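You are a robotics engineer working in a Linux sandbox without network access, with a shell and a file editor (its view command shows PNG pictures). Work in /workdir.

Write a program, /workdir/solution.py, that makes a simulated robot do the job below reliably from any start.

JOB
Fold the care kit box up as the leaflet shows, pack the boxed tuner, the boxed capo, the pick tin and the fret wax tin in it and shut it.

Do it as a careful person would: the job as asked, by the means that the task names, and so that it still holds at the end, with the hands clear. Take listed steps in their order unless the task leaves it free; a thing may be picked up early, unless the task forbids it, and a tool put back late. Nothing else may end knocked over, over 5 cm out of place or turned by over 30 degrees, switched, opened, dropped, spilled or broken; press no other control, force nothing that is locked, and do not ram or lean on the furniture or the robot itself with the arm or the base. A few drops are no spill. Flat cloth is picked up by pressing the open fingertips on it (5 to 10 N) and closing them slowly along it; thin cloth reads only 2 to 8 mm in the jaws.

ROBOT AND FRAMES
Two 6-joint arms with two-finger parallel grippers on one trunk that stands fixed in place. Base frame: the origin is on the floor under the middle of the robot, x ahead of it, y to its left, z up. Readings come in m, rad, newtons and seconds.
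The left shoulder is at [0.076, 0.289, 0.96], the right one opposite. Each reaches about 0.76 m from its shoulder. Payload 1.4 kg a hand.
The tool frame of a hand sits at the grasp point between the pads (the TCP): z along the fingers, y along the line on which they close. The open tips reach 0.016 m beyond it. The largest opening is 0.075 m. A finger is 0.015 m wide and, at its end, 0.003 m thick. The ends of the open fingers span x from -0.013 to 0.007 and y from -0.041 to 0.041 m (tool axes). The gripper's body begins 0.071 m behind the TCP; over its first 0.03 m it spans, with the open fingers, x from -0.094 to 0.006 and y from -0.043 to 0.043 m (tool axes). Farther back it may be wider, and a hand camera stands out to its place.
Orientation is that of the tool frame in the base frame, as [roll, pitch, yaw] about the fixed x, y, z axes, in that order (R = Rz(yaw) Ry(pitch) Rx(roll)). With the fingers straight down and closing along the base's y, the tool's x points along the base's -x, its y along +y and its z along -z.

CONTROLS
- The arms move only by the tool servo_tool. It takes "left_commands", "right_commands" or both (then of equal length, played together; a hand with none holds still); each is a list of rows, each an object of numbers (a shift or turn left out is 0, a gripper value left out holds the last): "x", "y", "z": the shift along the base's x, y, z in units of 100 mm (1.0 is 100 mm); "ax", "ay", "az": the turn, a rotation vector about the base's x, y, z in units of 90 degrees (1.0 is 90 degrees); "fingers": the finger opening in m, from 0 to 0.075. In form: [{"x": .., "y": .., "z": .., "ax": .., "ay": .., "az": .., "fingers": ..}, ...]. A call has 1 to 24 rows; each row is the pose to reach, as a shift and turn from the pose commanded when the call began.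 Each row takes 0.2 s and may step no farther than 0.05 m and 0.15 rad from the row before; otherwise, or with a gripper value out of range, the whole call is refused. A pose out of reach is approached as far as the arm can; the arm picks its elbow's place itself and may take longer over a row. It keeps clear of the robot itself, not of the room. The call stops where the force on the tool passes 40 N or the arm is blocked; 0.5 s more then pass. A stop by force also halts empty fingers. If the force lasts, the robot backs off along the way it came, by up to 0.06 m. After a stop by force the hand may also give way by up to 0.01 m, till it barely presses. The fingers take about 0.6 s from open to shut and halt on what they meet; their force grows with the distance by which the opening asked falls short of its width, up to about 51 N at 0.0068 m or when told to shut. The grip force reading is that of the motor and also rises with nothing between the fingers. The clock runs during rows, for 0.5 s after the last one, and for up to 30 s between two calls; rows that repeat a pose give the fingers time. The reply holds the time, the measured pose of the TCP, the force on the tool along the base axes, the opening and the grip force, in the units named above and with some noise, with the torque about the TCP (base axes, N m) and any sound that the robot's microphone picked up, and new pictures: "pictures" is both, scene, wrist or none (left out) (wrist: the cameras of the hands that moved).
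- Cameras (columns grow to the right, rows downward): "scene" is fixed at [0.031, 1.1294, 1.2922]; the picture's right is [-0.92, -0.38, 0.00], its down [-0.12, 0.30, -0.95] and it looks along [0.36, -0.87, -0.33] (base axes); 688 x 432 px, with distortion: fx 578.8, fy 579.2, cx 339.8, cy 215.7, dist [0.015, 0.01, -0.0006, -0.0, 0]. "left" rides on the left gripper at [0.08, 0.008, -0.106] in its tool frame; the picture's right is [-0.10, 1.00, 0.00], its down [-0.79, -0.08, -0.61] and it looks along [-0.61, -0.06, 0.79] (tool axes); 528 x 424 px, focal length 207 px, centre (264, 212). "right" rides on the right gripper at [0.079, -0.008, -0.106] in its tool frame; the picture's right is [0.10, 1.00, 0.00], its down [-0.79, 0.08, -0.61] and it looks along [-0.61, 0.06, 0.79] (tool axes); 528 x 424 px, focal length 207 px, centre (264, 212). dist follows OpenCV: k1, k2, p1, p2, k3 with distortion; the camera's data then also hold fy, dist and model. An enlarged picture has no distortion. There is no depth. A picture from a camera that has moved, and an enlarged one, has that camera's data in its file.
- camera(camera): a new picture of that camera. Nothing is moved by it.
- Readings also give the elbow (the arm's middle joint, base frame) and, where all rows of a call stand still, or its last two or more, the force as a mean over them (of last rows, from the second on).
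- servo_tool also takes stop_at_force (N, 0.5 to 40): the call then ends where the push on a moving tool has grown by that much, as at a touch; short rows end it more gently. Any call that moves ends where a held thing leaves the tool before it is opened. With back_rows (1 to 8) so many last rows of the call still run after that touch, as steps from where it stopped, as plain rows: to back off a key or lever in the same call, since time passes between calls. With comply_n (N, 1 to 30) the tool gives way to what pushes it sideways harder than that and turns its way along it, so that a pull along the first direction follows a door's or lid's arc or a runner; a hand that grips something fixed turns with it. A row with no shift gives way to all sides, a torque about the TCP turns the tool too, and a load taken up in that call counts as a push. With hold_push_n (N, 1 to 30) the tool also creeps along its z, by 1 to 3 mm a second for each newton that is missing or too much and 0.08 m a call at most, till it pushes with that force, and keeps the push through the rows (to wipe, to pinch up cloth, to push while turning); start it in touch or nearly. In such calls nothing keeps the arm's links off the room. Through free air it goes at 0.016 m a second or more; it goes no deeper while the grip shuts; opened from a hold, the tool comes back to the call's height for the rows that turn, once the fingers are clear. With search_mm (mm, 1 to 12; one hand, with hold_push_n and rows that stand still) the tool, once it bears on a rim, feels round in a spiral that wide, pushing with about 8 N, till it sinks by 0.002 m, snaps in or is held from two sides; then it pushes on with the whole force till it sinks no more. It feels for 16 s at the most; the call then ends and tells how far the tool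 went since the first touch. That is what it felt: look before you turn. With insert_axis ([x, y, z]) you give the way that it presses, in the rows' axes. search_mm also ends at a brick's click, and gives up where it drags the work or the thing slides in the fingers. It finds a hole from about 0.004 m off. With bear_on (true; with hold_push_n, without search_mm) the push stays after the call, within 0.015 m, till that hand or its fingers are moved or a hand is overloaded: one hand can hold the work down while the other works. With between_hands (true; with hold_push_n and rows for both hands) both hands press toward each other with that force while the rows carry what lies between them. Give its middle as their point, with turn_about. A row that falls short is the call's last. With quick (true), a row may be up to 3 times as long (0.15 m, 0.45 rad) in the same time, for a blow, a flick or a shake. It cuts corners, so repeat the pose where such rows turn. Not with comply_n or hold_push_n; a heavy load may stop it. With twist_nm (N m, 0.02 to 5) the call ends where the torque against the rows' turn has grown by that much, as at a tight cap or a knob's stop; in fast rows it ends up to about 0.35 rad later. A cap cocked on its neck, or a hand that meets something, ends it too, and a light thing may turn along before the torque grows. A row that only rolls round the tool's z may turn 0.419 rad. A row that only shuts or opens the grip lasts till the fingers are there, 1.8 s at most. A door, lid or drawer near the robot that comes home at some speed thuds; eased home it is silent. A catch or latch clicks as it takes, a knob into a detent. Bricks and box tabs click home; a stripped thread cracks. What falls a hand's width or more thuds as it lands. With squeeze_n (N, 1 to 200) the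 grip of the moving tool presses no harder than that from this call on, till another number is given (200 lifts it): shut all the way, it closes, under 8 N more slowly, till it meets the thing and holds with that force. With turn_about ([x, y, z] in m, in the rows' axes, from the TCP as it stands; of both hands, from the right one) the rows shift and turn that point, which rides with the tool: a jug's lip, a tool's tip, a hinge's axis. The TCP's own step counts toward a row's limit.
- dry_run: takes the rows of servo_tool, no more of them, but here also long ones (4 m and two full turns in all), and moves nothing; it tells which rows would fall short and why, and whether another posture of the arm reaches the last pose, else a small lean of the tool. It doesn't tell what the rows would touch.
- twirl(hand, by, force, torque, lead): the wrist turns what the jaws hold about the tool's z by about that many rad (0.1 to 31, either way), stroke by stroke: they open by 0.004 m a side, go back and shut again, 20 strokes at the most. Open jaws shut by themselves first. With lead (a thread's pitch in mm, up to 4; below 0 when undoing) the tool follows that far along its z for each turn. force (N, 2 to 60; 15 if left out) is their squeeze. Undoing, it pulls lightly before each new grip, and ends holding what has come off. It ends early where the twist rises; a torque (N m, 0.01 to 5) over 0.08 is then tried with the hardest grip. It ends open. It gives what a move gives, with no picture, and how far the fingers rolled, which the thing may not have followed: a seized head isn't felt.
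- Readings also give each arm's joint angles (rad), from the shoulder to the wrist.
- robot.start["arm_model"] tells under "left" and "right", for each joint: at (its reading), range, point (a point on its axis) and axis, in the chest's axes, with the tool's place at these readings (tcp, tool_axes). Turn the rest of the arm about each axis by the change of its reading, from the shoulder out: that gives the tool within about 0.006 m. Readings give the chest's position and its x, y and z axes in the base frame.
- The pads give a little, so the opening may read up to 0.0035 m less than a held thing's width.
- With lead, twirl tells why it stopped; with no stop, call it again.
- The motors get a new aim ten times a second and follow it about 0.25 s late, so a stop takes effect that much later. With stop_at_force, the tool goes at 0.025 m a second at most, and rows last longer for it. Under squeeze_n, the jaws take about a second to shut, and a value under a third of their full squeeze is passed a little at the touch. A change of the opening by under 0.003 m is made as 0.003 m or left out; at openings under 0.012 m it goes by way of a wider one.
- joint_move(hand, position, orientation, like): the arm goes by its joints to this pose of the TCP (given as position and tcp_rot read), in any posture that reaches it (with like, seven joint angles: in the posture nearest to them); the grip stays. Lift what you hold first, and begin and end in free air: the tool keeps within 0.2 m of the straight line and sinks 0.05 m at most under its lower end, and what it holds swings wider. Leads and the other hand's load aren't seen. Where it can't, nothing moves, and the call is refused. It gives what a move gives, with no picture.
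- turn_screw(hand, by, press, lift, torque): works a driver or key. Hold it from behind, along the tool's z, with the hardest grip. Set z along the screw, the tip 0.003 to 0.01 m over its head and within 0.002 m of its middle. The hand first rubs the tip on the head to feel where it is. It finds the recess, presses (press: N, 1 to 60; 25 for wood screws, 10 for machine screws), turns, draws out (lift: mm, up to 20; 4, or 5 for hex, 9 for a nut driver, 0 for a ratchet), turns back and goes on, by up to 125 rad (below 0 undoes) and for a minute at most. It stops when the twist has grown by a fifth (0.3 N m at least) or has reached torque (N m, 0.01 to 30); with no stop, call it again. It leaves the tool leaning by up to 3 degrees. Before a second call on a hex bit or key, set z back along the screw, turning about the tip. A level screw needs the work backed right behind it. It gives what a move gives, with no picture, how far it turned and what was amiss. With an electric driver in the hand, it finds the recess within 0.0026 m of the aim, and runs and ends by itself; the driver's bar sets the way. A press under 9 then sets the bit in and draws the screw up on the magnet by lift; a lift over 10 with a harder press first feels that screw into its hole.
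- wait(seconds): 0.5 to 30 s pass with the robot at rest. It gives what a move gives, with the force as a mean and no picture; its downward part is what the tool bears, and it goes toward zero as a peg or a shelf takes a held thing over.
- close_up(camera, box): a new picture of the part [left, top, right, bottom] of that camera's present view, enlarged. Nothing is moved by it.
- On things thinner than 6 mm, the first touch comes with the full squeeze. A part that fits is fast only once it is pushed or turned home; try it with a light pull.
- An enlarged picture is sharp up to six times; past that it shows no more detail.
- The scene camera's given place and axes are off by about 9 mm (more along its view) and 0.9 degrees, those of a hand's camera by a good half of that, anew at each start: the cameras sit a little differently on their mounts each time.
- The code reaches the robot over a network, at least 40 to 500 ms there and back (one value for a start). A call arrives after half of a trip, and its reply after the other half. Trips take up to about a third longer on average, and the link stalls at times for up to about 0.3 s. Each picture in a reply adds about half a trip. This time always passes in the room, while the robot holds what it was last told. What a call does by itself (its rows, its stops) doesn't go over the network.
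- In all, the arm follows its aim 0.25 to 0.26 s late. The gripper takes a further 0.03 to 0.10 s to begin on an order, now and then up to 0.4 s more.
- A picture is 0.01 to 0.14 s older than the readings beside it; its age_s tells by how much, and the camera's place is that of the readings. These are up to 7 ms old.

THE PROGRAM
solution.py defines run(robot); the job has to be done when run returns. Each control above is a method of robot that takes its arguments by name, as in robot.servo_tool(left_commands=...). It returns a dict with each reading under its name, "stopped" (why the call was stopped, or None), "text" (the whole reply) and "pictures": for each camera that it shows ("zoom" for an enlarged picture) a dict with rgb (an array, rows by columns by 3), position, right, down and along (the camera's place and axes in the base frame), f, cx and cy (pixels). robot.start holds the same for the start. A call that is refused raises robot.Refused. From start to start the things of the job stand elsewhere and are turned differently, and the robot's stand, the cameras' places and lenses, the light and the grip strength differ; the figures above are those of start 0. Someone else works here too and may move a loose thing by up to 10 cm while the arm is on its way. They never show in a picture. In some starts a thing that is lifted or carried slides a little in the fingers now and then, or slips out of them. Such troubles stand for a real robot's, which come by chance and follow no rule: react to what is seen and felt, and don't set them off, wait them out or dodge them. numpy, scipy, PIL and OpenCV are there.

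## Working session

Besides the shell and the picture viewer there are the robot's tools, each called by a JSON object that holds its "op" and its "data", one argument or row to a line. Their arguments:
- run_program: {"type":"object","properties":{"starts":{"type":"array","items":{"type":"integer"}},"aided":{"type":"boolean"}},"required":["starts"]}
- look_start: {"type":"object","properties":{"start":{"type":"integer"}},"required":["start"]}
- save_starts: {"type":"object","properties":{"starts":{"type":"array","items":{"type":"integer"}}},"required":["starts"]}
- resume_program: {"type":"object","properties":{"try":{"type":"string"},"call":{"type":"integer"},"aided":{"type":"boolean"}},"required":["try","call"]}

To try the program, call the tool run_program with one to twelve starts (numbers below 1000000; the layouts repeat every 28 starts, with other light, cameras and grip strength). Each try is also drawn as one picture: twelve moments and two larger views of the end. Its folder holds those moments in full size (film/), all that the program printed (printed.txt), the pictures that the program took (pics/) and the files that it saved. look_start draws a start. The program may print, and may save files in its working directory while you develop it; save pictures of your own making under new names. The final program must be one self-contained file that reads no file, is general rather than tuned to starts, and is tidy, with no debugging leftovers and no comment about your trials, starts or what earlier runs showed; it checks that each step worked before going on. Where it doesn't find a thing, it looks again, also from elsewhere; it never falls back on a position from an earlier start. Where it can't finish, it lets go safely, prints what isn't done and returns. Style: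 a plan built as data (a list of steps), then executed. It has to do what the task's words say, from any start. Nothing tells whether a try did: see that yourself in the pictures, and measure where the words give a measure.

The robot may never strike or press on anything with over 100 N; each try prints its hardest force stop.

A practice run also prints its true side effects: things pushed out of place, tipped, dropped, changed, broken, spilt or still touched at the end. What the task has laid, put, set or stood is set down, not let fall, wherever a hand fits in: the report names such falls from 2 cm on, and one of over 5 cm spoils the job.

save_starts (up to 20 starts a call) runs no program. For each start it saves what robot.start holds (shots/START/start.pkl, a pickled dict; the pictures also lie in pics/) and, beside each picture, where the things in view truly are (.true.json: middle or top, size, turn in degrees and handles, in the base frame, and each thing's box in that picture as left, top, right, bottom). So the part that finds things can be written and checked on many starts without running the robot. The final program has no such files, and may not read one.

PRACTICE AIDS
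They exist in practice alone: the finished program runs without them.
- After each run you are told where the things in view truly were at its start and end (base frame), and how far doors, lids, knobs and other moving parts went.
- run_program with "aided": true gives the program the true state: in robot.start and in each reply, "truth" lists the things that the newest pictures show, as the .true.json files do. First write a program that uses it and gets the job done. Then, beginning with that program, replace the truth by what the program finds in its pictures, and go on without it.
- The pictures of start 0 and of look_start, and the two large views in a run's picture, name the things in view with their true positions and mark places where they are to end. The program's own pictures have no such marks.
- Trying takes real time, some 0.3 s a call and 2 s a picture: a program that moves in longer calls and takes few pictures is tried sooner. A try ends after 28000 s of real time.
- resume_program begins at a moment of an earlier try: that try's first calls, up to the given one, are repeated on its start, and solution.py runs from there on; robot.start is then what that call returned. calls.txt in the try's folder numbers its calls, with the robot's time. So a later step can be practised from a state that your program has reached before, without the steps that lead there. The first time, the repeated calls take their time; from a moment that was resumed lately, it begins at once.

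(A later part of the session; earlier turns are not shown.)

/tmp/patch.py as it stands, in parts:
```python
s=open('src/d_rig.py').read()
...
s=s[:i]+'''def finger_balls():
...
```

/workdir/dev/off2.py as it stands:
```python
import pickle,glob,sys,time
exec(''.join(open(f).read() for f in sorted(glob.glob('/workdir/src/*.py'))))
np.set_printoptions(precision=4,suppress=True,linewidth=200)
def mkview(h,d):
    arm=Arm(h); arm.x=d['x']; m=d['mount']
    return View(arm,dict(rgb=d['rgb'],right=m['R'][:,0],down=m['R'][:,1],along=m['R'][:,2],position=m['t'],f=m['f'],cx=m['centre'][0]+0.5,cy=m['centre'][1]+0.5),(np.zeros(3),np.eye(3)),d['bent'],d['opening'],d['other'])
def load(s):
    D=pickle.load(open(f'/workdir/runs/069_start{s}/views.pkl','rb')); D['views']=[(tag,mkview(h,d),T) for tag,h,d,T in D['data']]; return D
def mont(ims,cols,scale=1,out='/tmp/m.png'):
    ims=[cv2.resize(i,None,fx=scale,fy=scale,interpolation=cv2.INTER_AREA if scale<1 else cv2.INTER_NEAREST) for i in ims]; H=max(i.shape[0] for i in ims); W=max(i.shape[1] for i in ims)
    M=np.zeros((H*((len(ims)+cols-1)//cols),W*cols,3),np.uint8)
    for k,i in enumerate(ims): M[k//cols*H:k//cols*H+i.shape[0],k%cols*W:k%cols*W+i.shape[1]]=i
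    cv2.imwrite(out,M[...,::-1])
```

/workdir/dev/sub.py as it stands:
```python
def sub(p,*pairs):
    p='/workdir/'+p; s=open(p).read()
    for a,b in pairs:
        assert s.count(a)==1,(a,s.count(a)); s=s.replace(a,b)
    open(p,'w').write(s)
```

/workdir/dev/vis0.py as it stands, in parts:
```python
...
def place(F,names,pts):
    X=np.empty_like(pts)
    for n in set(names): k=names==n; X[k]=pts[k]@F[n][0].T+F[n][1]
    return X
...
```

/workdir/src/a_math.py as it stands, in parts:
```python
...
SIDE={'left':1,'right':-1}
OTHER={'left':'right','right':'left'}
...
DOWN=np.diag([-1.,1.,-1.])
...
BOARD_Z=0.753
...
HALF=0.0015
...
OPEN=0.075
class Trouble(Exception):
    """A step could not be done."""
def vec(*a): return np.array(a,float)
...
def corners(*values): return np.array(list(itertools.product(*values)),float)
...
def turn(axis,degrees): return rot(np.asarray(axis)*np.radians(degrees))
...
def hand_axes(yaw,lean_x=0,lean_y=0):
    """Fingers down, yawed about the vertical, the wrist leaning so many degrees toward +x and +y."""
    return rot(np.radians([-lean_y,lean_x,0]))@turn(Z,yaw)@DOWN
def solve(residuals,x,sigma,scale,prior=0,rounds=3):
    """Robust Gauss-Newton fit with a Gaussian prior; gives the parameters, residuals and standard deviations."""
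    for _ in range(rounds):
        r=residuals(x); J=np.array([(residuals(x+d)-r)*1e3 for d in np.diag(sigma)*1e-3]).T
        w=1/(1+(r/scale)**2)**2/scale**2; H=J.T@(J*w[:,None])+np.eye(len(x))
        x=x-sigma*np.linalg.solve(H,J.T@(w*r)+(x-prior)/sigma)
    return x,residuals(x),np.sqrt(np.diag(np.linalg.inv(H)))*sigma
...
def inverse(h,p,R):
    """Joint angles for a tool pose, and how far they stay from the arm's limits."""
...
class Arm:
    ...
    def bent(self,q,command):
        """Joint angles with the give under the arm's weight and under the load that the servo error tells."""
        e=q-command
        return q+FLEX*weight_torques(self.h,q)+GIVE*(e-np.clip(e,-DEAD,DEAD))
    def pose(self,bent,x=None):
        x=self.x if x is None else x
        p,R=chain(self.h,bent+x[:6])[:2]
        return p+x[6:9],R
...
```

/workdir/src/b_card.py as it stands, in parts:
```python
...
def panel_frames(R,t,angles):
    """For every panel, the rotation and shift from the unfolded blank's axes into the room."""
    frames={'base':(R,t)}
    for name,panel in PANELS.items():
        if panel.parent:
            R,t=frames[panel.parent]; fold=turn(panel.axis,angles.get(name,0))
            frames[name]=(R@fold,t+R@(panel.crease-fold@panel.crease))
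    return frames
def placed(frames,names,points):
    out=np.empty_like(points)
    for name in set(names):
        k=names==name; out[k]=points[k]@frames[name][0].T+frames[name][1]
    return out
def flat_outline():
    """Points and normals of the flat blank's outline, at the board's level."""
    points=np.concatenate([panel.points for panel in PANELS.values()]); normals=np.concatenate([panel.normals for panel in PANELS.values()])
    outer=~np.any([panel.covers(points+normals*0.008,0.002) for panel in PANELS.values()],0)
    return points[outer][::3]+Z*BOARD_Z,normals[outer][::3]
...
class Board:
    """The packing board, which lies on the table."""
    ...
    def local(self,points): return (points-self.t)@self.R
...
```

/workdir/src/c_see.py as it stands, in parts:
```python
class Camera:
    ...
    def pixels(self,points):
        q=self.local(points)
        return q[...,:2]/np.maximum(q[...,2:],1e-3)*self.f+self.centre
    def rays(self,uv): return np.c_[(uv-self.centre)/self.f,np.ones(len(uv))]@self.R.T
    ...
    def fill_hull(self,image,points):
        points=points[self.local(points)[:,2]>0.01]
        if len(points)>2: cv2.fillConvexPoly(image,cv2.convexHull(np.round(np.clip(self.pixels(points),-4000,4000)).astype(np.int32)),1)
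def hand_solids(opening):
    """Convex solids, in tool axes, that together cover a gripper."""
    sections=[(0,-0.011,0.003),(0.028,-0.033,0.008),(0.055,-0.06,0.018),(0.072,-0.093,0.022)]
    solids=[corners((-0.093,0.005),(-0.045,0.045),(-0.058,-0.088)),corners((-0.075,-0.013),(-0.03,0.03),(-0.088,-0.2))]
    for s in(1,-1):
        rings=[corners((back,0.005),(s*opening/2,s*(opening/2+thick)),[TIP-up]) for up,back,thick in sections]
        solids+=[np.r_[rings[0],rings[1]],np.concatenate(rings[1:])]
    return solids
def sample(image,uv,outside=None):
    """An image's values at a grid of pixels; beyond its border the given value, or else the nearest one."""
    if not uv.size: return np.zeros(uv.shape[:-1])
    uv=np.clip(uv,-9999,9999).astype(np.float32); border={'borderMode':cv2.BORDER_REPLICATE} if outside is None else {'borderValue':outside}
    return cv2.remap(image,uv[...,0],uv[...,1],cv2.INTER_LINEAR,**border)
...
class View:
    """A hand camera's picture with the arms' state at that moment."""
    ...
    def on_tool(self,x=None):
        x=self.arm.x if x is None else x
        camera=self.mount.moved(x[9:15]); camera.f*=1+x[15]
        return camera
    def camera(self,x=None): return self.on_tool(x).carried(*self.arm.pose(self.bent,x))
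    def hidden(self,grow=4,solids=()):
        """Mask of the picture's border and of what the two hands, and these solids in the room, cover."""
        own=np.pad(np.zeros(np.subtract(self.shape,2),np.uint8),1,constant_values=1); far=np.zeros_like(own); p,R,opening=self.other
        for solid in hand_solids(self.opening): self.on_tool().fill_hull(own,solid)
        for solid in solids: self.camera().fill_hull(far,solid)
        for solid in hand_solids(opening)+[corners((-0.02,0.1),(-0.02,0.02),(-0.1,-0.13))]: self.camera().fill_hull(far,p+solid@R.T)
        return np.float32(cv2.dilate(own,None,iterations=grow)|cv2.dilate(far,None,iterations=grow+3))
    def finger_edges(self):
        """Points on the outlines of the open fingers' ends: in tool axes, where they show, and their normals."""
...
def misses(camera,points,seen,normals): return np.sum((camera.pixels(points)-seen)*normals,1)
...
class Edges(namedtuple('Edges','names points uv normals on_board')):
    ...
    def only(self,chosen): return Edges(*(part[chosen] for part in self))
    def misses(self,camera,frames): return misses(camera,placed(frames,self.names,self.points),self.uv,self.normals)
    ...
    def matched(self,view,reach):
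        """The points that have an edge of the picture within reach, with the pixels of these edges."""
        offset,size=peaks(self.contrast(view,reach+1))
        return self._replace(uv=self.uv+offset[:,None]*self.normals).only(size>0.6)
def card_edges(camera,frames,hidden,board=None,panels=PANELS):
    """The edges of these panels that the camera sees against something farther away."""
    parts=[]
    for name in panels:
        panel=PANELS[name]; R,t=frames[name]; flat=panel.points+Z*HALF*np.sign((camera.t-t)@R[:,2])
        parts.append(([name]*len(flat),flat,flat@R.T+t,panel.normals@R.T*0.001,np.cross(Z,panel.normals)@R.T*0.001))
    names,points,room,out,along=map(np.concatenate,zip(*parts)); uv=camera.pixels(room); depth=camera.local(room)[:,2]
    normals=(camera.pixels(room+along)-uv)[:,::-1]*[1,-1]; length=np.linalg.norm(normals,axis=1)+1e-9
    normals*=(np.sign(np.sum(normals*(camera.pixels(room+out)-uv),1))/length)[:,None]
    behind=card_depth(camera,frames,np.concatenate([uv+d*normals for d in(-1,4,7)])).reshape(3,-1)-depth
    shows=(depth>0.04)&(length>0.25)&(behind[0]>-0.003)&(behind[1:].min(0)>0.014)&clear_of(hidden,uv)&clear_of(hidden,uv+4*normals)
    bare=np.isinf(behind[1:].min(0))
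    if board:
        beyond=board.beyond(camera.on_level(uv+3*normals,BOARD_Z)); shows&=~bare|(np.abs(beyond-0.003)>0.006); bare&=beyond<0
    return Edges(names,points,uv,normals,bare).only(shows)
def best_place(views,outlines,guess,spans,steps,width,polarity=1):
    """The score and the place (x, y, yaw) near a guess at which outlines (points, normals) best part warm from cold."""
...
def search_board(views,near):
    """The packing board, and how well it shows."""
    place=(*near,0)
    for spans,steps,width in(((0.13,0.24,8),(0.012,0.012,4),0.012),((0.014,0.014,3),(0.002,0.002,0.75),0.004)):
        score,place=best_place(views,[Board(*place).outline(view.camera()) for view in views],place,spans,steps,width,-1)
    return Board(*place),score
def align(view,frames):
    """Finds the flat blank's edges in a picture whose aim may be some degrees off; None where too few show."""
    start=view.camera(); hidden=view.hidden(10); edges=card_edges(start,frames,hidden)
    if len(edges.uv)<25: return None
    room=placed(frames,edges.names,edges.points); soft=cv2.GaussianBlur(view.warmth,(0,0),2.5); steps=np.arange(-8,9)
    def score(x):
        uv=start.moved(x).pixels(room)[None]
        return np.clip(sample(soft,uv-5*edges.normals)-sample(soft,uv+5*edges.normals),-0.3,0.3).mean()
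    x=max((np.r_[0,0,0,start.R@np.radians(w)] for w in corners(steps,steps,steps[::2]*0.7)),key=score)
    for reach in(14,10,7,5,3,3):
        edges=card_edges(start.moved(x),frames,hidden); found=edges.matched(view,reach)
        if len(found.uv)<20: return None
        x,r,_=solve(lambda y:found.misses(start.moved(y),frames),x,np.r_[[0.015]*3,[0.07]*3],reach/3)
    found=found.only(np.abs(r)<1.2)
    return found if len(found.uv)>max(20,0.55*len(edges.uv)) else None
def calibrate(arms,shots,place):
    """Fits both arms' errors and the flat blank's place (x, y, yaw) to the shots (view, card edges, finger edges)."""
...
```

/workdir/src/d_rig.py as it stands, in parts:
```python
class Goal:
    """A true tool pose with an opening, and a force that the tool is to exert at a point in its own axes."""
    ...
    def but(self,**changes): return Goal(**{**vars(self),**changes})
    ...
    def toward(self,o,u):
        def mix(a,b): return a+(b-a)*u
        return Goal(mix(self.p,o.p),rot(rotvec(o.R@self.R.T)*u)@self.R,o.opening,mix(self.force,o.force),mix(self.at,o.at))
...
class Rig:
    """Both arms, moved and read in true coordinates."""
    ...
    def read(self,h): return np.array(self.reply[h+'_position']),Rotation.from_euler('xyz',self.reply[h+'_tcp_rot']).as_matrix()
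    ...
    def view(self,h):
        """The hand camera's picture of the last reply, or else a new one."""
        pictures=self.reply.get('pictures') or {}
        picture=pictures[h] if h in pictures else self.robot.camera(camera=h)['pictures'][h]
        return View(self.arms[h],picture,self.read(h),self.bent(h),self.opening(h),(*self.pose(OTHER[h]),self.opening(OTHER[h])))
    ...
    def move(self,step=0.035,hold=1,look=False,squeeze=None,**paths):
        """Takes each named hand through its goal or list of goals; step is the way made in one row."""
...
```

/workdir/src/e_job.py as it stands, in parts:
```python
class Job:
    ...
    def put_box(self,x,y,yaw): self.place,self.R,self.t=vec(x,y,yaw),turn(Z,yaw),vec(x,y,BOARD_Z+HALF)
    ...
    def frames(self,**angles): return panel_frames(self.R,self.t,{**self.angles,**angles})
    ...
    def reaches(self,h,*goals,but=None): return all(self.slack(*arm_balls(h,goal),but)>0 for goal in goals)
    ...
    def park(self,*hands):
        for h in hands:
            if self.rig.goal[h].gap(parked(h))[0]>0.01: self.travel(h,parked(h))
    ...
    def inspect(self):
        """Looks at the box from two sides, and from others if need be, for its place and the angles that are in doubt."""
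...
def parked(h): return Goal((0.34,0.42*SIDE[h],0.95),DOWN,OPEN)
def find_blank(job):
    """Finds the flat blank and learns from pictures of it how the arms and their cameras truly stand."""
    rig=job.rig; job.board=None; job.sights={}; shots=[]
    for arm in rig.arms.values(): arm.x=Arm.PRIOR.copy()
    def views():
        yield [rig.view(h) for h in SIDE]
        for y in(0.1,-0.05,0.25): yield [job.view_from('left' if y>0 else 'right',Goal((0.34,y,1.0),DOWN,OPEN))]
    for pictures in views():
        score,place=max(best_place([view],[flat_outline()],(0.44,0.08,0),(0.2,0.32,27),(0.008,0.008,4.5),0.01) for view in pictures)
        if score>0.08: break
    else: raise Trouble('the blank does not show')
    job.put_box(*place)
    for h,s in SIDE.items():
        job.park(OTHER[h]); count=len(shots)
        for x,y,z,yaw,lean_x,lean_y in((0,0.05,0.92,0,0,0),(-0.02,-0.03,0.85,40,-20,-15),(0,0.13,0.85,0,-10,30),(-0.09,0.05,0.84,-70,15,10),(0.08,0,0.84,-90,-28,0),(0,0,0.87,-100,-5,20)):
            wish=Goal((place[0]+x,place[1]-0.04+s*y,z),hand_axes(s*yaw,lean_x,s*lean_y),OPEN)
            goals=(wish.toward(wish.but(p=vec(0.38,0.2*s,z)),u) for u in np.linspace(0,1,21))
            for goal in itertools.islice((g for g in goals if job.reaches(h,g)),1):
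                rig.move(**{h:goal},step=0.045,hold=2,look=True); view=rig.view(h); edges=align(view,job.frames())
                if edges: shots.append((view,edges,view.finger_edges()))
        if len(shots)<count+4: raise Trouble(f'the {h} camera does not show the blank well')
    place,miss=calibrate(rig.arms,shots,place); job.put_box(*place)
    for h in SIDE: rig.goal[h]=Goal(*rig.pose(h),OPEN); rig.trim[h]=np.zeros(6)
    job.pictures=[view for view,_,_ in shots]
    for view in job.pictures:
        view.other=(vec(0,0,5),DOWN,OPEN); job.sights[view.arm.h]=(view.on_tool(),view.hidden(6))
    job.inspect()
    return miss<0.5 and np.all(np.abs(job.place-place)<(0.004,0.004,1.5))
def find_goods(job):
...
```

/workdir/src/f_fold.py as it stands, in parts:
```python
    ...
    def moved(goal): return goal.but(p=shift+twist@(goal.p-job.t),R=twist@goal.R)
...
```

```bash
cd /workdir && cat > /tmp/t1.py <<'E'
exec(open('/workdir/dev/off2.py').read())
import json
class R0:
    def __init__(s,st): s.start=st
for n in range(14):
    st=pickle.load(open(f'shots/{n}/start.pkl','rb')); rig=Rig(R0(st)); T={t['name']:t for f in glob.glob(f'/workdir/shots/{n}/pics/*.true.json') for t in json.load(open(f))['things']}
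    views=[rig.view(h) for h in SIDE]; t0=time.time()
    (score,place),view=max(((best_place([view],[flat_outline()],(0.44,0.08,0),(0.2,0.32,27),(0.008,0.008,4.5),0.01),view) for view in views),key=lambda f:f[0])
    board,sc=search_board([view],vec(*place[:2])-(0,0.05))
    b=T['care kit box']; c=T.get('packing board',dict(centre=[0.482,0.126],yaw=-90)); tb=Board(*c['centre'][:2],(c['yaw']+180)%180-90)
    print(n,view.arm.h,f'{score:.3f} {sc:.3f}',((vec(*place[:2])-b['centre'][:2])*1000).round(),round(place[2]-(b['yaw']%360-180),1),'rel',(board.local(vec(*place[:2],0))[:2]*1000).round(),(tb.local(vec(*b['centre'][:2],0))[:2]*1000).round(),round(place[2]-board.yaw,1),round(b['yaw']%360-180-tb.yaw,1),f'{time.time()-t0:.1f}s')
E
export OMP_NUM_THREADS=1 OPENBLAS_NUM_THREADS=1; python3 /tmp/t1.py
```

```text
0 right 0.132 0.089 [-6. -9.] -4.5 rel [-6. 32.] [ 0. 46.] -1.2 0.0 0.9s
1 left 0.148 0.058 [-1. 27.] 0.5 rel [-5. 55.] [-1. 47.] -1.2 0.0 0.9s
2 right 0.156 0.100 [-2. -6.] -1.0 rel [-2. 50.] [-0. 47.] 0.0 0.0 0.9s
3 left 0.137 0.090 [ 0. -5.] 5.0 rel [ 28. 114.] [ 35. 113.] -13.8 -15.0 0.9s
4 right 0.107 0.075 [20.  3.] -1.0 rel [-1. 60.] [-0. 47.] 2.5 0.0 0.9s
5 right 0.132 0.055 [-17.  -8.] 1.5 rel [58. 77.] [33. 85.] -10.0 -7.0 0.9s
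6 left 0.142 0.126 [-10.   3.] 0.0 rel [ 1. 40.] [ 0. 47.] -0.8 0.0 0.9s
7 right 0.117 0.115 [15.  3.] 0.0 rel [-3. 44.] [-1. 47.] 1.5 0.0 0.9s
8 right 0.157 0.124 [-11.  -6.] 0.0 rel [-5. 50.] [ 0. 46.] -0.8 0.0 0.9s
9 left 0.111 0.087 [ -6. -13.] 0.0 rel [34. 16.] [32. 27.] 9.8 11.0 0.9s
10 right 0.154 0.100 [-7.  1.] 2.5 rel [ 3. 48.] [ -59. -111.] -1.0 2.0 1.0s
11 left 0.152 0.080 [ 4. -3.] 3.5 rel [-1. 56.] [ 1. 46.] 1.2 0.0 1.0s
12 left 0.135 0.119 [ 10. -11.] -4.5 rel [ 4. 38.] [-1. 47.] -2.0 0.0 1.0s
13 left 0.142 0.079 [  6. -12.] 2.0 rel [48. 54.] [51. 62.] -9.0 -11.0 1.0s
```

```bash
cd /workdir && cat > /tmp/t2.py <<'E'
exec(open('/workdir/dev/off2.py').read())
import json
from PIL import Image
class R0:
    def __init__(s,st): s.start=st
def views_of(run,n,upto=24):
    st=pickle.load(open(f'shots/{n}/start.pkl','rb')); rig=Rig(R0(st)); first={h:rig.view(h) for h in SIDE}; out=[]
    for f in sorted(glob.glob(f'runs/{run}_start{n}/pics/0*_*.json'))[:upto]:
        h=f.split('_')[-1][:-5]
        if h=='scene' or '000_' in f: continue
        c=json.load(open(f)); c['rgb']=np.array(Image.open(f[:-4]+'png').convert('RGB')); m=first[h].mount
        R=np.array([c['right'],c['down'],c['along']]).T@m.R.T; U,_,V=np.linalg.svd(R); R=U@V; p=c['position']-R@m.t; q=inverse(h,p,R)[0]
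        out.append((f[-14:],View(rig.arms[h],c,(p,R),rig.arms[h].bent(q,q),OPEN,(vec(0,0,5),DOWN,OPEN))))
    score,place=max(best_place([view],[flat_outline()],(0.44,0.08,0),(0.2,0.32,27),(0.008,0.008,4.5),0.01) for view in first.values())
    return out,place,rig
def align2(view,frames):
    start=view.camera(); hidden=view.hidden(10); edges=card_edges(start,frames,hidden)
    if len(edges.uv)<25: return f'few {len(edges.uv)}'
    room=placed(frames,edges.names,edges.points); soft=cv2.GaussianBlur(view.warmth,(0,0),2.5); steps=np.arange(-8,9)
    def score(x):
        uv=start.moved(x).pixels(room)[None]
        return np.clip(sample(soft,uv-5*edges.normals)-sample(soft,uv+5*edges.normals),-0.3,0.3).mean()
    x=max((np.r_[0,0,0,start.R@np.radians(w)] for w in corners(steps,steps,steps[::2]*0.7)),key=score)
    for reach in(14,10,7,5,3,3):
        edges=card_edges(start.moved(x),frames,hidden); found=edges.matched(view,reach)
        if len(found.uv)<20: return f'few matched {len(found.uv)}/{len(edges.uv)}'
        x,r,_=solve(lambda y:found.misses(start.moved(y),frames),x,np.r_[[0.015]*3,[0.07]*3],reach/3)
    found=found.only(np.abs(r)<1.2)
    return f'{len(found.uv)}/{len(edges.uv)}'
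if __name__=='__main__':
  for n in(9,8,5,1,4):
    V,place,rig=views_of('089',n,3+(12 if n!=9 else 6)); fr=panel_frames(turn(Z,place[2]),vec(*place[:2],BOARD_Z+HALF),{})
    print(n,[align2(v,fr) for f,v in V])
E
export OMP_NUM_THREADS=1 OPENBLAS_NUM_THREADS=1; python3 /tmp/t2.py
```

```text
9 ['180/216', '65/135', '48/211', '69/98', 'few matched 17/48', '69/140']
8 ['142/151', '89/167', '130/163', '74/92', '61/111', '118/148', '165/171', '151/175', '137/179', '96/109', '92/95', '121/124']
5 ['114/153', '66/145', '108/183', '77/88', '74/92', '113/143', '168/186', '112/200', '124/211', '87/102', '65/107', '92/130']
1 ['172/184', '132/144', '153/228', '87/91', '92/92', '133/152', '142/146', '145/162', '106/162', '82/106', '52/92', '101/102']
4 ['183/189', '120/134', '131/148', '83/97', '68/70', '117/142', '212/221', '131/150', '118/139', '55/86', '89/90', '103/113']
```

```bash
cd /workdir && cat > /tmp/t3.py <<'E'
exec(open('/tmp/t2.py').read().split("if __name__")[0])
ims=[]
for n in(8,5,1,4,2,7,10):
    V,place,rig=views_of('089',n,15); fr=panel_frames(turn(Z,place[2]),vec(*place[:2],BOARD_Z+HALF),{})
    T={t['name']:t for f in glob.glob(f'/workdir/shots/{n}/pics/*.true.json') for t in json.load(open(f))['things']}; b=T['care kit box']; true=vec(*b['centre'][:2],b['yaw']%360-180)
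    for it in range(3):
        shots=[(v,e,v.finger_edges()) for f,v in V for e in[align(v,fr)] if e]
        place,miss=calibrate(rig.arms,shots,place); fr=panel_frames(turn(Z,place[2]),vec(*place[:2],BOARD_Z+HALF),{})
        tot=[]
        for f,v in V:
            e=card_edges(v.camera(),fr,v.hidden(10)); m=e.matched(v,4); r=m.misses(v.camera(),fr); tot.append(f'{(np.abs(r)<1.2).sum()*100//len(e.uv)}')
            if n==8 and it==0:
                im=v.rgb.copy()
                for u in e.uv: cv2.circle(im,tuple(np.round(u).astype(int).tolist()),1,(255,0,255),-1)
                ims.append(im)
        print(n,it,len(shots),sum(len(s[1].uv) for s in shots),f'{miss:.2f}',((place-true)*[1000,1000,1]).round(1),' '.join(tot))
mont(ims,4,0.9)
E
export OMP_NUM_THREADS=1 OPENBLAS_NUM_THREADS=1; python3 /tmp/t3.py
```

```text
8 0 10 1226 0.16 [18.   2.3  0.8] 94 56 78 75 38 79 86 81 78 73 75 60
8 1 12 1449 0.16 [18.7  2.2  1. ] 92 85 78 79 95 78 88 82 78 72 75 61
8 2 12 1448 0.17 [18.7  2.2  1. ] 92 85 78 77 96 78 89 82 78 72 75 60
5 0 11 1134 0.15 [ 8.6 -2.   0.2] 74 36 60 71 73 76 86 67 48 63 57 60
5 1 12 1298 0.14 [ 9.8 -1.9  0.1] 72 62 59 80 75 73 84 69 51 62 54 59
5 2 12 1301 0.14 [ 9.7 -1.9  0.1] 72 62 59 79 75 73 83 68 50 63 54 59
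1 0 12 1397 0.16 [ 2.6 -5.2 -0.4] 90 90 68 98 82 80 91 76 80 85 85 38
1 1 12 1508 0.16 [ 2.8 -4.8 -0.4] 90 88 66 98 87 79 82 74 80 93 94 66
1 2 12 1509 0.16 [ 2.8 -4.8 -0.4] 90 88 68 98 87 79 81 74 81 93 94 65
4 0 12 1410 0.19 [-11.8   0.7   0. ] 94 83 82 76 36 78 88 93 80 88 63 69
4 1 12 1458 0.18 [-13.2   0.7   0. ] 94 79 82 75 43 72 88 92 82 91 78 59
4 2 12 1461 0.18 [-13.2   0.7   0. ] 94 80 82 75 43 72 88 92 82 91 76 60
2 0 12 1500 0.17 [ 3.6  1.7 -0.2] 97 87 82 97 92 32 91 85 76 80 73 65
2 1 12 1482 0.16 [ 3.9  1.8 -0.2] 97 87 82 97 92 32 91 85 76 80 73 65
2 2 12 1481 0.16 [ 3.9  1.8 -0.2] 97 87 82 97 92 32 91 85 76 80 74 66
7 0 12 1455 0.17 [-2.4  4.2  0.8] 96 91 80 80 76 45 85 98 79 79 89 42
7 1 12 1454 0.16 [-3.1  4.2  0.8] 96 91 79 78 76 46 87 98 78 82 90 41
7 2 12 1454 0.16 [-3.1  4.2  0.8] 96 91 79 77 76 46 86 98 78 82 89 41
10 0 12 1464 0.16 [-8.   5.2  0.4] 94 79 83 88 81 39 87 79 85 80 67 53
10 1 12 1411 0.15 [-7.6  5.2  0.4] 94 80 80 87 89 36 87 79 83 80 67 54
10 2 12 1412 0.15 [-7.6  5.2  0.4] 94 80 79 87 91 36 87 80 84 81 65 54
```

View /tmp/m.png

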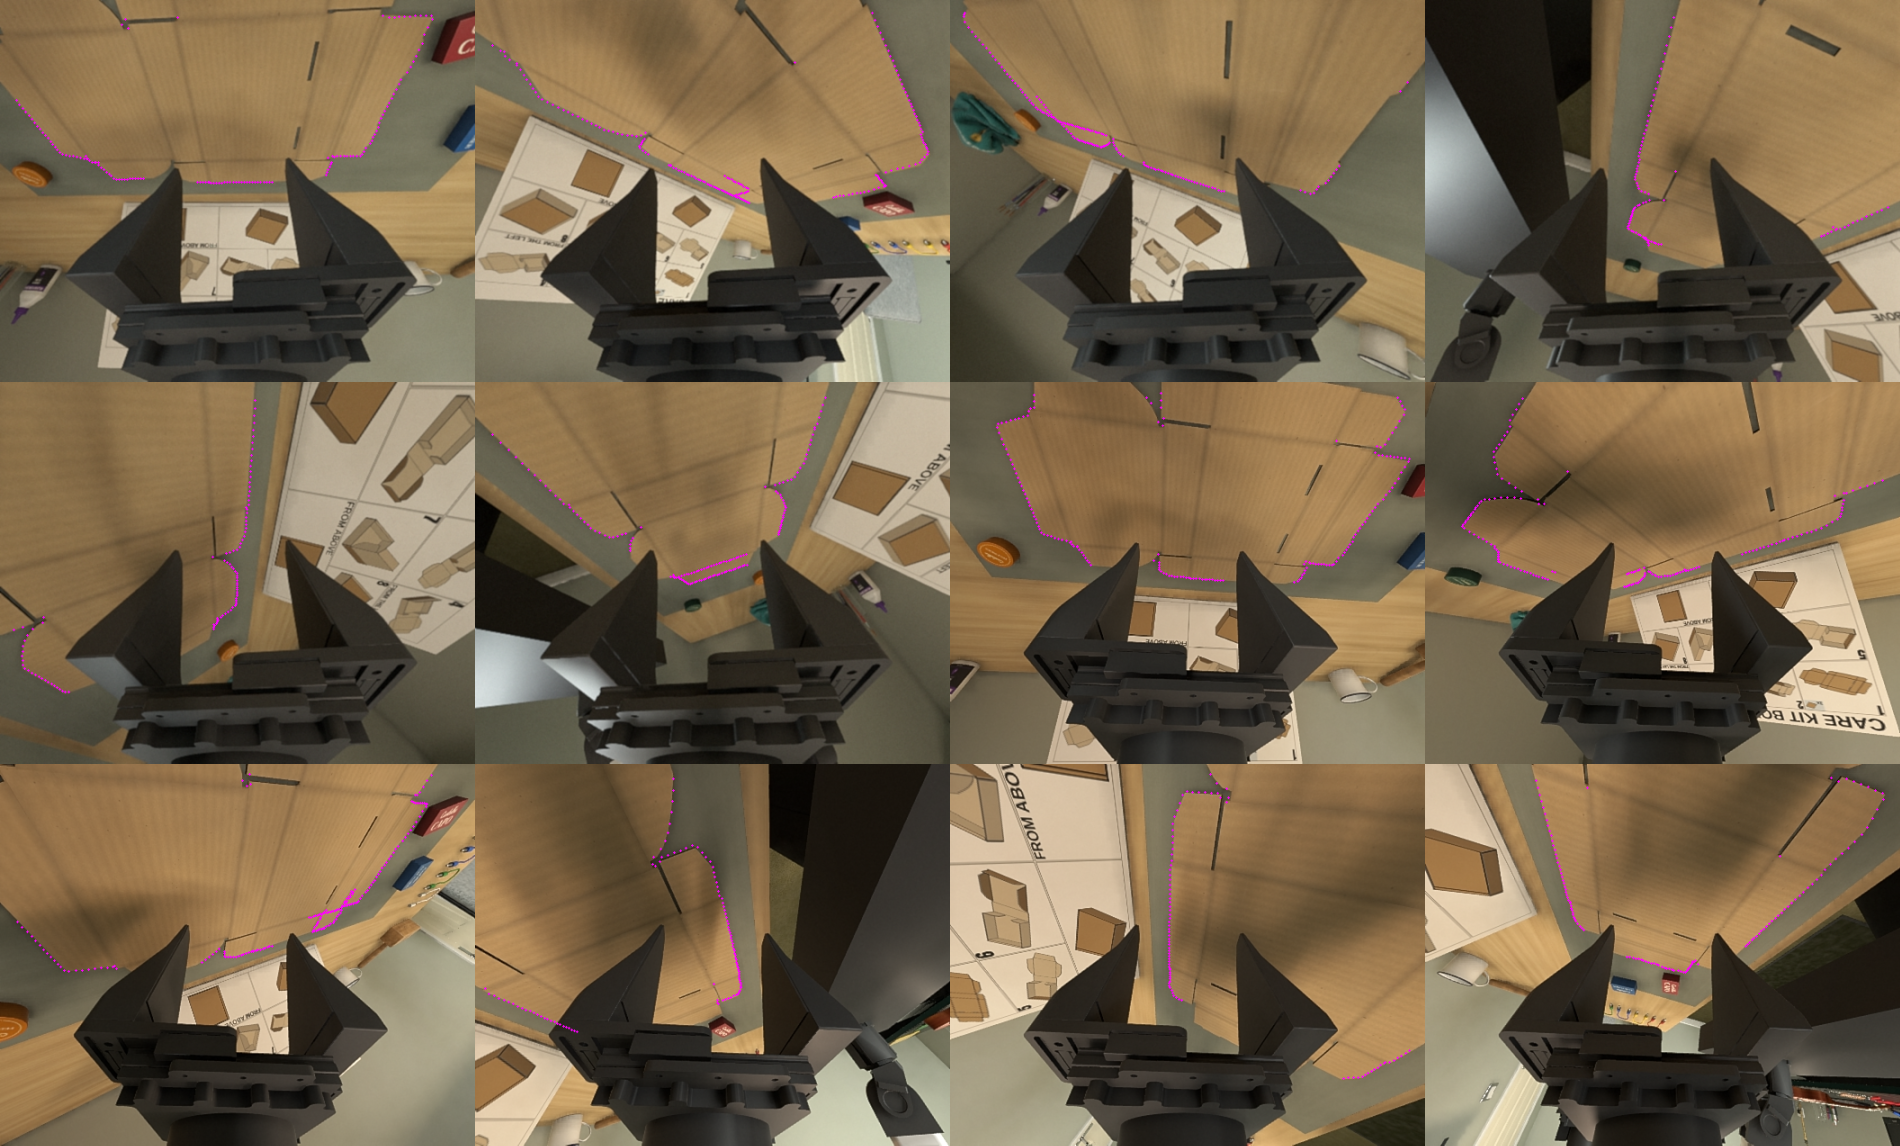

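```bash
cd /workdir && python3 - <<'E'
exec(open('/workdir/dev/sub.py').read())
sub('src/c_see.py',
("parts.append(([name]*len(flat),flat,flat@R.T+t,panel.normals@R.T*0.001,np.cross(Z,panel.normals)@R.T*0.001))",
 "parts.append(([name]*len(flat),flat,flat@R.T+t,panel.normals@R.T*0.001,np.cross(Z,panel.normals)@R.T*0.001,[R[:,2]]*len(flat)))"),
("names,points,room,out,along=map","names,points,room,out,along,faces=map"),
("    bare=np.isinf(behind[1:].min(0))\n",
 "    bare=np.isinf(behind[1:].min(0)); beside=camera.t+camera.rays(uv+4*normals)*np.minimum(depth+behind[1],9)[:,None]\n    shows&=np.abs(np.sum((beside-room)*faces,1))>0.005\n"),
("max(20,0.55*len(edges.uv))","max(20,0.5*len(edges.uv))"))
sub('src/e_job.py',
("def find_blank(job):","""SURVEY=[(0,0.05,0.92,0,0,0),(-0.02,-0.03,0.85,40,-20,-15),(0,0.13,0.85,0,-10,30),(-0.09,0.05,0.84,-70,15,10),(0.08,0,0.84,-90,-28,0),(0,0,0.87,-100,-5,20)]
def survey(job,h):
    \"\"\"Pictures of the flat blank from postures that differ in every joint; from farther off too, if few of them show it.\"\"\"
    s=SIDE[h]; views=[]; job.park(OTHER[h])
    for back in(0,0.03,0.06):
        for x,y,z,yaw,lean_x,lean_y in SURVEY:
            wish=Goal((job.t[0]+x-back,job.t[1]-0.04+s*y,z+back),hand_axes(s*yaw,lean_x,s*lean_y),OPEN)
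            goals=(wish.toward(wish.but(p=vec(0.38,0.2*s,z+back)),u) for u in np.linspace(0,1,21))
            for goal in itertools.islice((g for g in goals if job.reaches(h,g)),1):
                job.rig.move(**{h:goal},step=0.045,hold=2,look=True); views.append(job.rig.view(h))
        if sum(align(view,job.frames()) is not None for view in views)>4: return views
    raise Trouble(f'the {h} camera does not show the blank well')
def find_blank(job):"""),
("job.sights={}; shots=[]","job.sights={}"))
s=open('src/e_job.py').read()
a=s.index("    job.put_box(*place)\n    for h,s in SIDE.items():"); b=s.index("    job.inspect()\n    return miss")
s=s[:a]+"""    job.put_box(*place); job.pictures=survey(job,'left')+survey(job,'right')
    for _ in range(2):
        shots=[(view,edges,view.finger_edges()) for view in job.pictures for edges in[align(view,job.frames())] if edges]
        place,miss=calibrate(rig.arms,shots,job.place); job.put_box(*place)
    for h in SIDE: rig.goal[h]=Goal(*rig.pose(h),OPEN); rig.trim[h]=np.zeros(6)
    job.sights={view.arm.h:(view.on_tool(),view.hidden(6,other=False)) for view in job.pictures}
"""+s[b:]
open('src/e_job.py','w').write(s)
sub('src/c_see.py',
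("def hidden(self,grow=4,solids=()):","def hidden(self,grow=4,solids=(),other=True):"),
("what the two hands, and these solids in the room, cover","what its own hand, these solids in the room and the other hand cover"),
("        for solid in solids: self.camera().fill_hull(far,solid)\n        for solid in hand_solids(opening)+[corners((-0.02,0.1),(-0.02,0.02),(-0.1,-0.13))]: self.camera().fill_hull(far,p+solid@R.T)\n",
 "        if other: solids=[*solids,*(p+solid@R.T for solid in hand_solids(opening)+[corners((-0.02,0.1),(-0.02,0.02),(-0.1,-0.13))])]\n        for solid in solids: self.camera().fill_hull(far,solid)\n"))
E
export OMP_NUM_THREADS=1 OPENBLAS_NUM_THREADS=1; python3 /tmp/t2.py; sed -n '/^7 slide/,$p' runs/089_start1/log.txt | cut -c1-170 | head -48
```

```text
9 ['180/216', '65/129', '95/161', '69/98', 'few matched 17/48', '69/128']
8 ['142/151', '89/152', '130/137', '76/90', '61/111', '119/120', '165/171', '148/160', '130/143', '96/109', '92/95', '121/124']
5 ['114/153', '66/134', '105/153', '77/88', '74/92', '112/118', '168/186', '108/162', '112/148', '87/102', '65/107', '92/130']
1 ['172/184', '132/138', '147/164', '87/91', '92/92', '133/135', '142/146', '144/152', '95/138', '82/106', '52/92', '101/102']
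4 ['183/189', '118/131', '130/138', '83/97', '68/70', '117/120', '212/221', '132/146', '115/134', '55/86', '89/90', '103/113']
7 slide the blank home call 178 253s
    # 179 servo r19 [342, -419, 949] F[-4, 2, -1] o75  
    # 180 servo l20 [391, 58, 849] F[-5, 2, 0] o0  
    # 181 servo l2 [388, 59, 846] F[1, 1, 0] o0  
  181 confirm [-2.6, -0.9, 0.1] [-3, -1, 0]
    # 182 servo r17 [416, -164, 785] F[0, -1, 2] o0  
    # 183 servo l7 [387, 59, 780] F[0, 0, 4] o0  
    # 184 servo l6 [388, 61, 769] F[-5, 2, 12] o0 r6 [411, -165, 772] F[4, 1, 7] o0  
    # 185 servo l2 [388, 61, 769] F[-5, 2, 11] o0 r2 [411, -165, 772] F[3, 0, 7] o0  
    # 186 servo l2 [388, 61, 769] F[-4, 2, 11] o0 r2 [411, -166, 772] F[4, 1, 8] o0  
    # 187 servo l2 [388, 61, 769] F[1, 0, 13] o0 r2 [411, -166, 772] F[2, 1, 7] o0  
    # 188 servo l2 [389, 61, 770] F[-4, 3, 12] o0 r2 [411, -166, 772] F[4, 1, 8] o0  
    #f 188 r True want [  -4. -200.   -0.] is [  -2. -200.   -2.] [4. 1. 8.]
    #f 188 l True want [ 7. 25. -0.] is [ 1. 29.  2.] [-4.  3. 12.]
    # 189 servo l5 [386, 61, 830] F[0, 1, -3] o0 r5 [414, -165, 831] F[1, 1, -3] o0  
    # 190 servo r17 [342, -419, 949] F[4, -2, -1] o75  
    # 191 servo l15 [338, 3, 913] F[3, -5, 0] o75  
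    # 192 servo l2 [338, 3, 913] F[2, -3, 0] o75  
    # 193 servo l16 [346, 60, 905] F[1, -2, 0] o75  
    # 194 servo l2 [346, 60, 905] F[0, -3, -1] o75  
  194 measure True [-2, 1, 0] [395.0, 31.0, 7.0] 
    # 195 servo l23 [388, 58, 850] F[-5, 4, 0] o0  
    # 196 servo l2 [388, 60, 848] F[-5, 2, 0] o0  
  196 confirm [-1.1, -1.3, 0.1] [-3, 0, 1]
    # 197 servo r17 [416, -162, 785] F[0, 0, 2] o0  
    # 198 servo l7 [389, 61, 779] F[-2, 0, 1] o0  
    # 199 servo l6 [388, 61, 769] F[-5, 1, 13] o0 r6 [412, -166, 772] F[4, 3, 7] o0  
    # 200 servo l2 [388, 61, 769] F[-4, 3, 12] o0 r2 [412, -166, 772] F[4, 2, 7] o0  
    # 201 servo l2 [388, 61, 769] F[-2, 2, 12] o0 r2 [412, -165, 772] F[5, 2, 7] o0  
    # 202 servo l2 [389, 61, 769] F[-7, 3, 12] o0 r2 [412, -165, 772] F[0, 0, 5] o0  
    # 203 servo l2 [389, 60, 769] F[-3, 1, 12] o0 r2 [412, -165, 772] F[4, 1, 5] o0  
    #f 203 r True want [  -5. -201.   -0.] is [  -2. -200.   -2.] [4. 1. 5.]
    #f 203 l True want [ 7. 24. -0.] is [-0. 28.  2.] [-3.  1. 12.]
    # 204 servo l5 [385, 61, 830] F[0, 1, -2] o0 r5 [413, -164, 831] F[0, 0, -2] o0  
    # 205 servo r17 [340, -420, 949] F[1, 0, -2] o75  
    # 206 servo l15 [340, 3, 914] F[4, -3, 0] o75  
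    # 207 servo l2 [340, 3, 914] F[0, -1, -1] o75  
    # 208 servo l16 [346, 59, 906] F[3, -4, 0] o75  
    # 209 servo l2 [346, 59, 906] F[3, -3, 0] o75  
  209 measure True [-2, 1, 0] [395.0, 31.0, 7.0] 
    # 210 servo l23 [386, 58, 849] F[-5, 2, -1] o0  
    # 211 servo l2 [388, 60, 849] F[-5, 2, 0] o0  
  211 confirm [-1.2, -1.0, 0.3] [-3, 0, 0]
    # 212 servo r17 [414, -161, 784] F[-1, 0, 2] o0  
    # 213 servo l7 [386, 60, 779] F[-1, 0, 1] o0  
    # 214 servo l6 [387, 61, 769] F[-4, 2, 12] o0 r6 [412, -165, 772] F[4, 1, 8] o0  
    # 215 servo l2 [387, 61, 769] F[-6, 2, 11] o0 r2 [412, -165, 772] F[0, 1, 6] o0  
    # 216 servo l2 [388, 61, 769] F[-6, 2, 12] o0 r2 [412, -165, 772] F[-2, 0, 6] o0  
```

```bash
cd /workdir && sed -n '/^17 slide/,$p' runs/089_start10/log.txt | cut -c1-170 | head -18; for s in 7 8; do sed -n '/^17 slide/,/^18 /p' runs/089_start$s/log.txt | cut -c1-170 | grep -A9 confirm | head -12; done;  for s in 4 2; do sed -n '/^7 slide/,/^8 /p' runs/089_start$s/log.txt | cut -c1-170 | grep -A11 confirm | head -12; done; grep -h measure runs/089_start10/log.txt | cut -c1-100
```

```text
17 slide the box out call 384 586s
    # 385 servo l8 [371, 56, 844] F[-3, 2, 1] o0  
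    # 386 servo l2 [372, 52, 840] F[-1, 1, 0] o0  
  386 confirm [-0.3, 0.3, -0.0] [-2, 3, 0]
    # 387 servo r17 [399, -139, 790] F[0, -1, 2] o0  
    # 388 servo l7 [371, 56, 775] F[-1, 0, 4] o0  
    # 389 servo l8 [373, 55, 771] F[-7, 5, 21] o0 r8 [420, -161, 776] F[-3, 0, 1] o0  
    # 390 servo l2 [374, 55, 771] F[-6, 5, 22] o0 r2 [421, -162, 776] F[-4, 0, 0] o0  
    # 391 servo l2 [374, 54, 769] F[0, 2, 28] o0 r2 [421, -167, 773] F[-5, 0, 1] o0  
    # 392 servo l2 [374, 54, 768] F[0, 4, 34] o0 r2 [422, -168, 772] F[-4, 0, 8] o0  
   f 392 r False want [  13. -214.   -0.] is [  17. -211.    4.] [-4.  0.  8.]
   f 392 l False want [25. 11. -0.] is [-17.  37.   1.] [-0.  4. 34.]
    # 393 servo l7 [356, 64, 820] F[3, -1, -2] o0 r7 [420, -150, 844] F[0, 0, -3] o0  
    # 394 servo r17 [342, -411, 957] F[0, 0, -2] o75  
    # 395 servo l11 [333, -15, 910] F[3, -3, 1] o75  
    # 396 servo l2 [333, -15, 910] F[3, -4, -1] o75  
    # 397 servo l19 [340, 428, 939] F[1, 0, -3] o75  
    # 398 servo r17 [405, -50, 921] F[-5, -2, -1] o75  
  394 confirm [0.5, 0.7, -0.1] [3, -1, 0]
    # 395 servo r18 [404, -164, 784] F[1, 0, 2] o0  
    # 396 servo l7 [401, 54, 784] F[0, -1, 3] o0  
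    # 397 servo l12 [457, 52, 772] F[-8, 3, 9] o0 r12 [460, -170, 773] F[-8, -2, 8] o0  
    # 398 servo l2 [457, 53, 772] F[-8, 2, 9] o0 r2 [460, -170, 773] F[-7, -1, 8] o0  
    # 399 servo l2 [458, 52, 772] F[-10, 4, 8] o0 r2 [461, -170, 773] F[-6, -1, 10] o0  
    # 400 servo l2 [457, 51, 773] F[4, -3, 9] o0 r2 [461, -170, 773] F[-5, -2, 11] o0  
    # 401 servo l2 [459, 52, 773] F[2, -1, 9] o0 r2 [463, -171, 773] F[-9, -2, 12] o0  
    #f 401 r True want [  60. -205.   -0.] is [  49. -209.   -2.] [-9. -2. 12.]
    #f 401 l True want [58. 20. -0.] is [53. 25. -0.] [ 2. -1.  9.]
  416 confirm [-1.2, -1.1, -0.1] [3, -1, -1]
    # 417 servo r18 [372, -155, 784] F[0, -1, 2] o0  
    # 418 servo l7 [364, 80, 785] F[-1, 0, 2] o0  
    # 419 servo l8 [372, 70, 776] F[-5, 6, 10] o0 r8 [379, -171, 770] F[-5, 2, 8] o0  
    # 420 servo l2 [373, 70, 776] F[-7, 4, 10] o0 r2 [380, -171, 770] F[-5, 3, 8] o0  
    # 421 servo l2 [373, 70, 776] F[1, 0, 10] o0 r2 [380, -171, 770] F[0, 2, 8] o0  
    # 422 servo l2 [373, 70, 776] F[2, -1, 10] o0 r2 [380, -170, 770] F[1, 1, 8] o0  
    # 423 servo l2 [376, 69, 776] F[-2, 2, 9] o0 r2 [381, -171, 770] F[-5, 0, 9] o0  
    #f 423 r True want [  11. -214.   -0.] is [   8. -216.   -3.] [-5.  0.  9.]
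    #f 423 l True want [18. 10. -0.] is [ 9. 17.  2.] [-2.  2.  9.]
  174 confirm [-2.3, -0.7, 0.2] [-1, 2, 1]
    # 175 servo r24 [488, -182, 814] F[-5, -2, 1] o0  
    # 176 servo r4 [494, -166, 786] F[-1, 0, 2] o0  
    # 177 servo l7 [482, 38, 791] F[-1, 0, 1] o0  
    # 178 servo l14 [412, 38, 777] F[8, 1, 13] o0 r14 [426, -166, 774] F[7, -2, 11] o0  
    # 179 servo l2 [412, 38, 777] F[7, 1, 13] o0 r2 [426, -167, 774] F[5, -1, 10] o0  
    # 180 servo l2 [410, 37, 777] F[7, 2, 13] o0 r2 [424, -166, 774] F[6, -3, 10] o0  
    # 181 servo l2 [403, 38, 776] F[4, 2, 13] o0 r2 [414, -166, 774] F[4, -2, 9] o0  
    # 182 servo l2 [398, 39, 776] F[3, 0, 12] o0 r2 [408, -166, 774] F[2, -3, 7] o0  
    #f 182 r True want [ -81. -195.   -0.] is [ -80. -194.   -1.] [ 2. -3.  7.]
    #f 182 l True want [-77.  30.  -0.] is [-76.  27.   1.] [ 3.  0. 12.]
    # 183 servo l5 [402, 37, 834] F[1, 0, -2] o0 r5 [412, -165, 833] F[0, 1, -2] o0  
  163 confirm [-1.4, 0.7, 0.1] [-2, 0, 0]
    # 164 servo r24 [413, -193, 810] F[0, 0, 1] o0  
    # 165 servo r4 [415, -180, 781] F[-1, -1, 2] o0  
    # 166 servo l7 [403, 39, 786] F[-1, 0, 1] o0  
    # 167 servo l8 [394, 46, 772] F[6, -3, 11] o0 r8 [403, -174, 769] F[5, -6, 11] o0  
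    # 168 servo l2 [394, 46, 772] F[5, -4, 12] o0 r2 [403, -174, 769] F[2, -5, 10] o0  
    # 169 servo l2 [392, 48, 772] F[4, -2, 11] o0 r2 [400, -172, 770] F[4, -4, 9] o0  
    # 170 servo l2 [387, 51, 772] F[2, -3, 4] o0 r2 [394, -169, 769] F[3, -3, 12] o0  
    # 171 servo l2 [384, 52, 772] F[5, -3, 11] o0 r2 [391, -168, 770] F[6, -3, 9] o0  
    #f 171 r True want [ -21. -189.   -0.] is [ -19. -186.   -0.] [ 6. -3.  9.]
    #f 171 l True want [-15.  36.  -0.] is [-16.  36.  -0.] [ 5. -3. 11.]
    # 172 servo l5 [386, 50, 831] F[0, 0, -2] o0 r5 [396, -166, 829] F[1, 0, -2] o0  
  19 measure True [0, 0, 0] [415.0, 21.0, 3.0] 
  53 measure True [0, 0, 0] [402.0, 29.0, 3.0] 
  69 measure True [0, 0, 0] I=15/17 [403.0, 27.0, 3.0] 
  85 measure True [0, 1, 0] I=29/31 [402.0, 25.0, 3.0] 
  101 measure True [0, 1, 0] N=18/20 [403.0, 25.0, 3.0] 
  124 measure True [0, 1, 0] N=83/79 [404.0, 25.0, 3.0] 
  144 measure True [3, 0, 0] F=16/21 [406.0, 23.0, 3.0] 
  165 measure True [3, -1, 0] F=30/34 [400.0, 21.0, 4.0] 
  192 measure True [5, 0, 0] F=77/79 [399.0, 22.0, 5.0] 
  206 measure True [3, -2, 0] F=68/70 FF=85/84 [397.0, 20.0, 5.0] 
  220 measure True [-1, 0, 0] N=77/73 NF=83/82 [393.0, 22.0, 5.0] 
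  236 measure True [4, 1, 0] F=62/64 FB=65/66 [398.0, 23.0, 5.0] 
  253 measure True [5, 0, 0] F=68/69 FB=83/84 [399.0, 22.0, 5.0] 
  269 measure True [1, -1, 0] N=69/72 NB=81/82 [394.0, 22.0, 5.0] 
  280 measure True [6, -2, 0] F=79/80 [398.0, 23.0, 5.0] 
  292 measure True [0, 0, 0] N=80/79 [395.0, 25.0, 5.0] 
    # 376 servo l2 [389, 82, 804] F[-6, -3, 15] o66 stopped in row 2 (left hand): the arm was blocke
  TROUBLE 376 Trouble('stopped in row 2 (left hand): the arm was blocked (hand on something outside)
  384 measure True [-1, 2, 0] W=90/90 I=99/102 [383.0, 42.0, 6.0] 
  399 measure True [-1, 2, 0] [383.0, 42.0, 6.0] 
  415 measure True [2, 1, -1] [383.0, 42.0, 6.0] 
  431 measure True [0, 1, 0] [380.0, 43.0, 6.0] 
  447 measure True [0, 1, 0] [379.0, 44.0, 6.0] 
```

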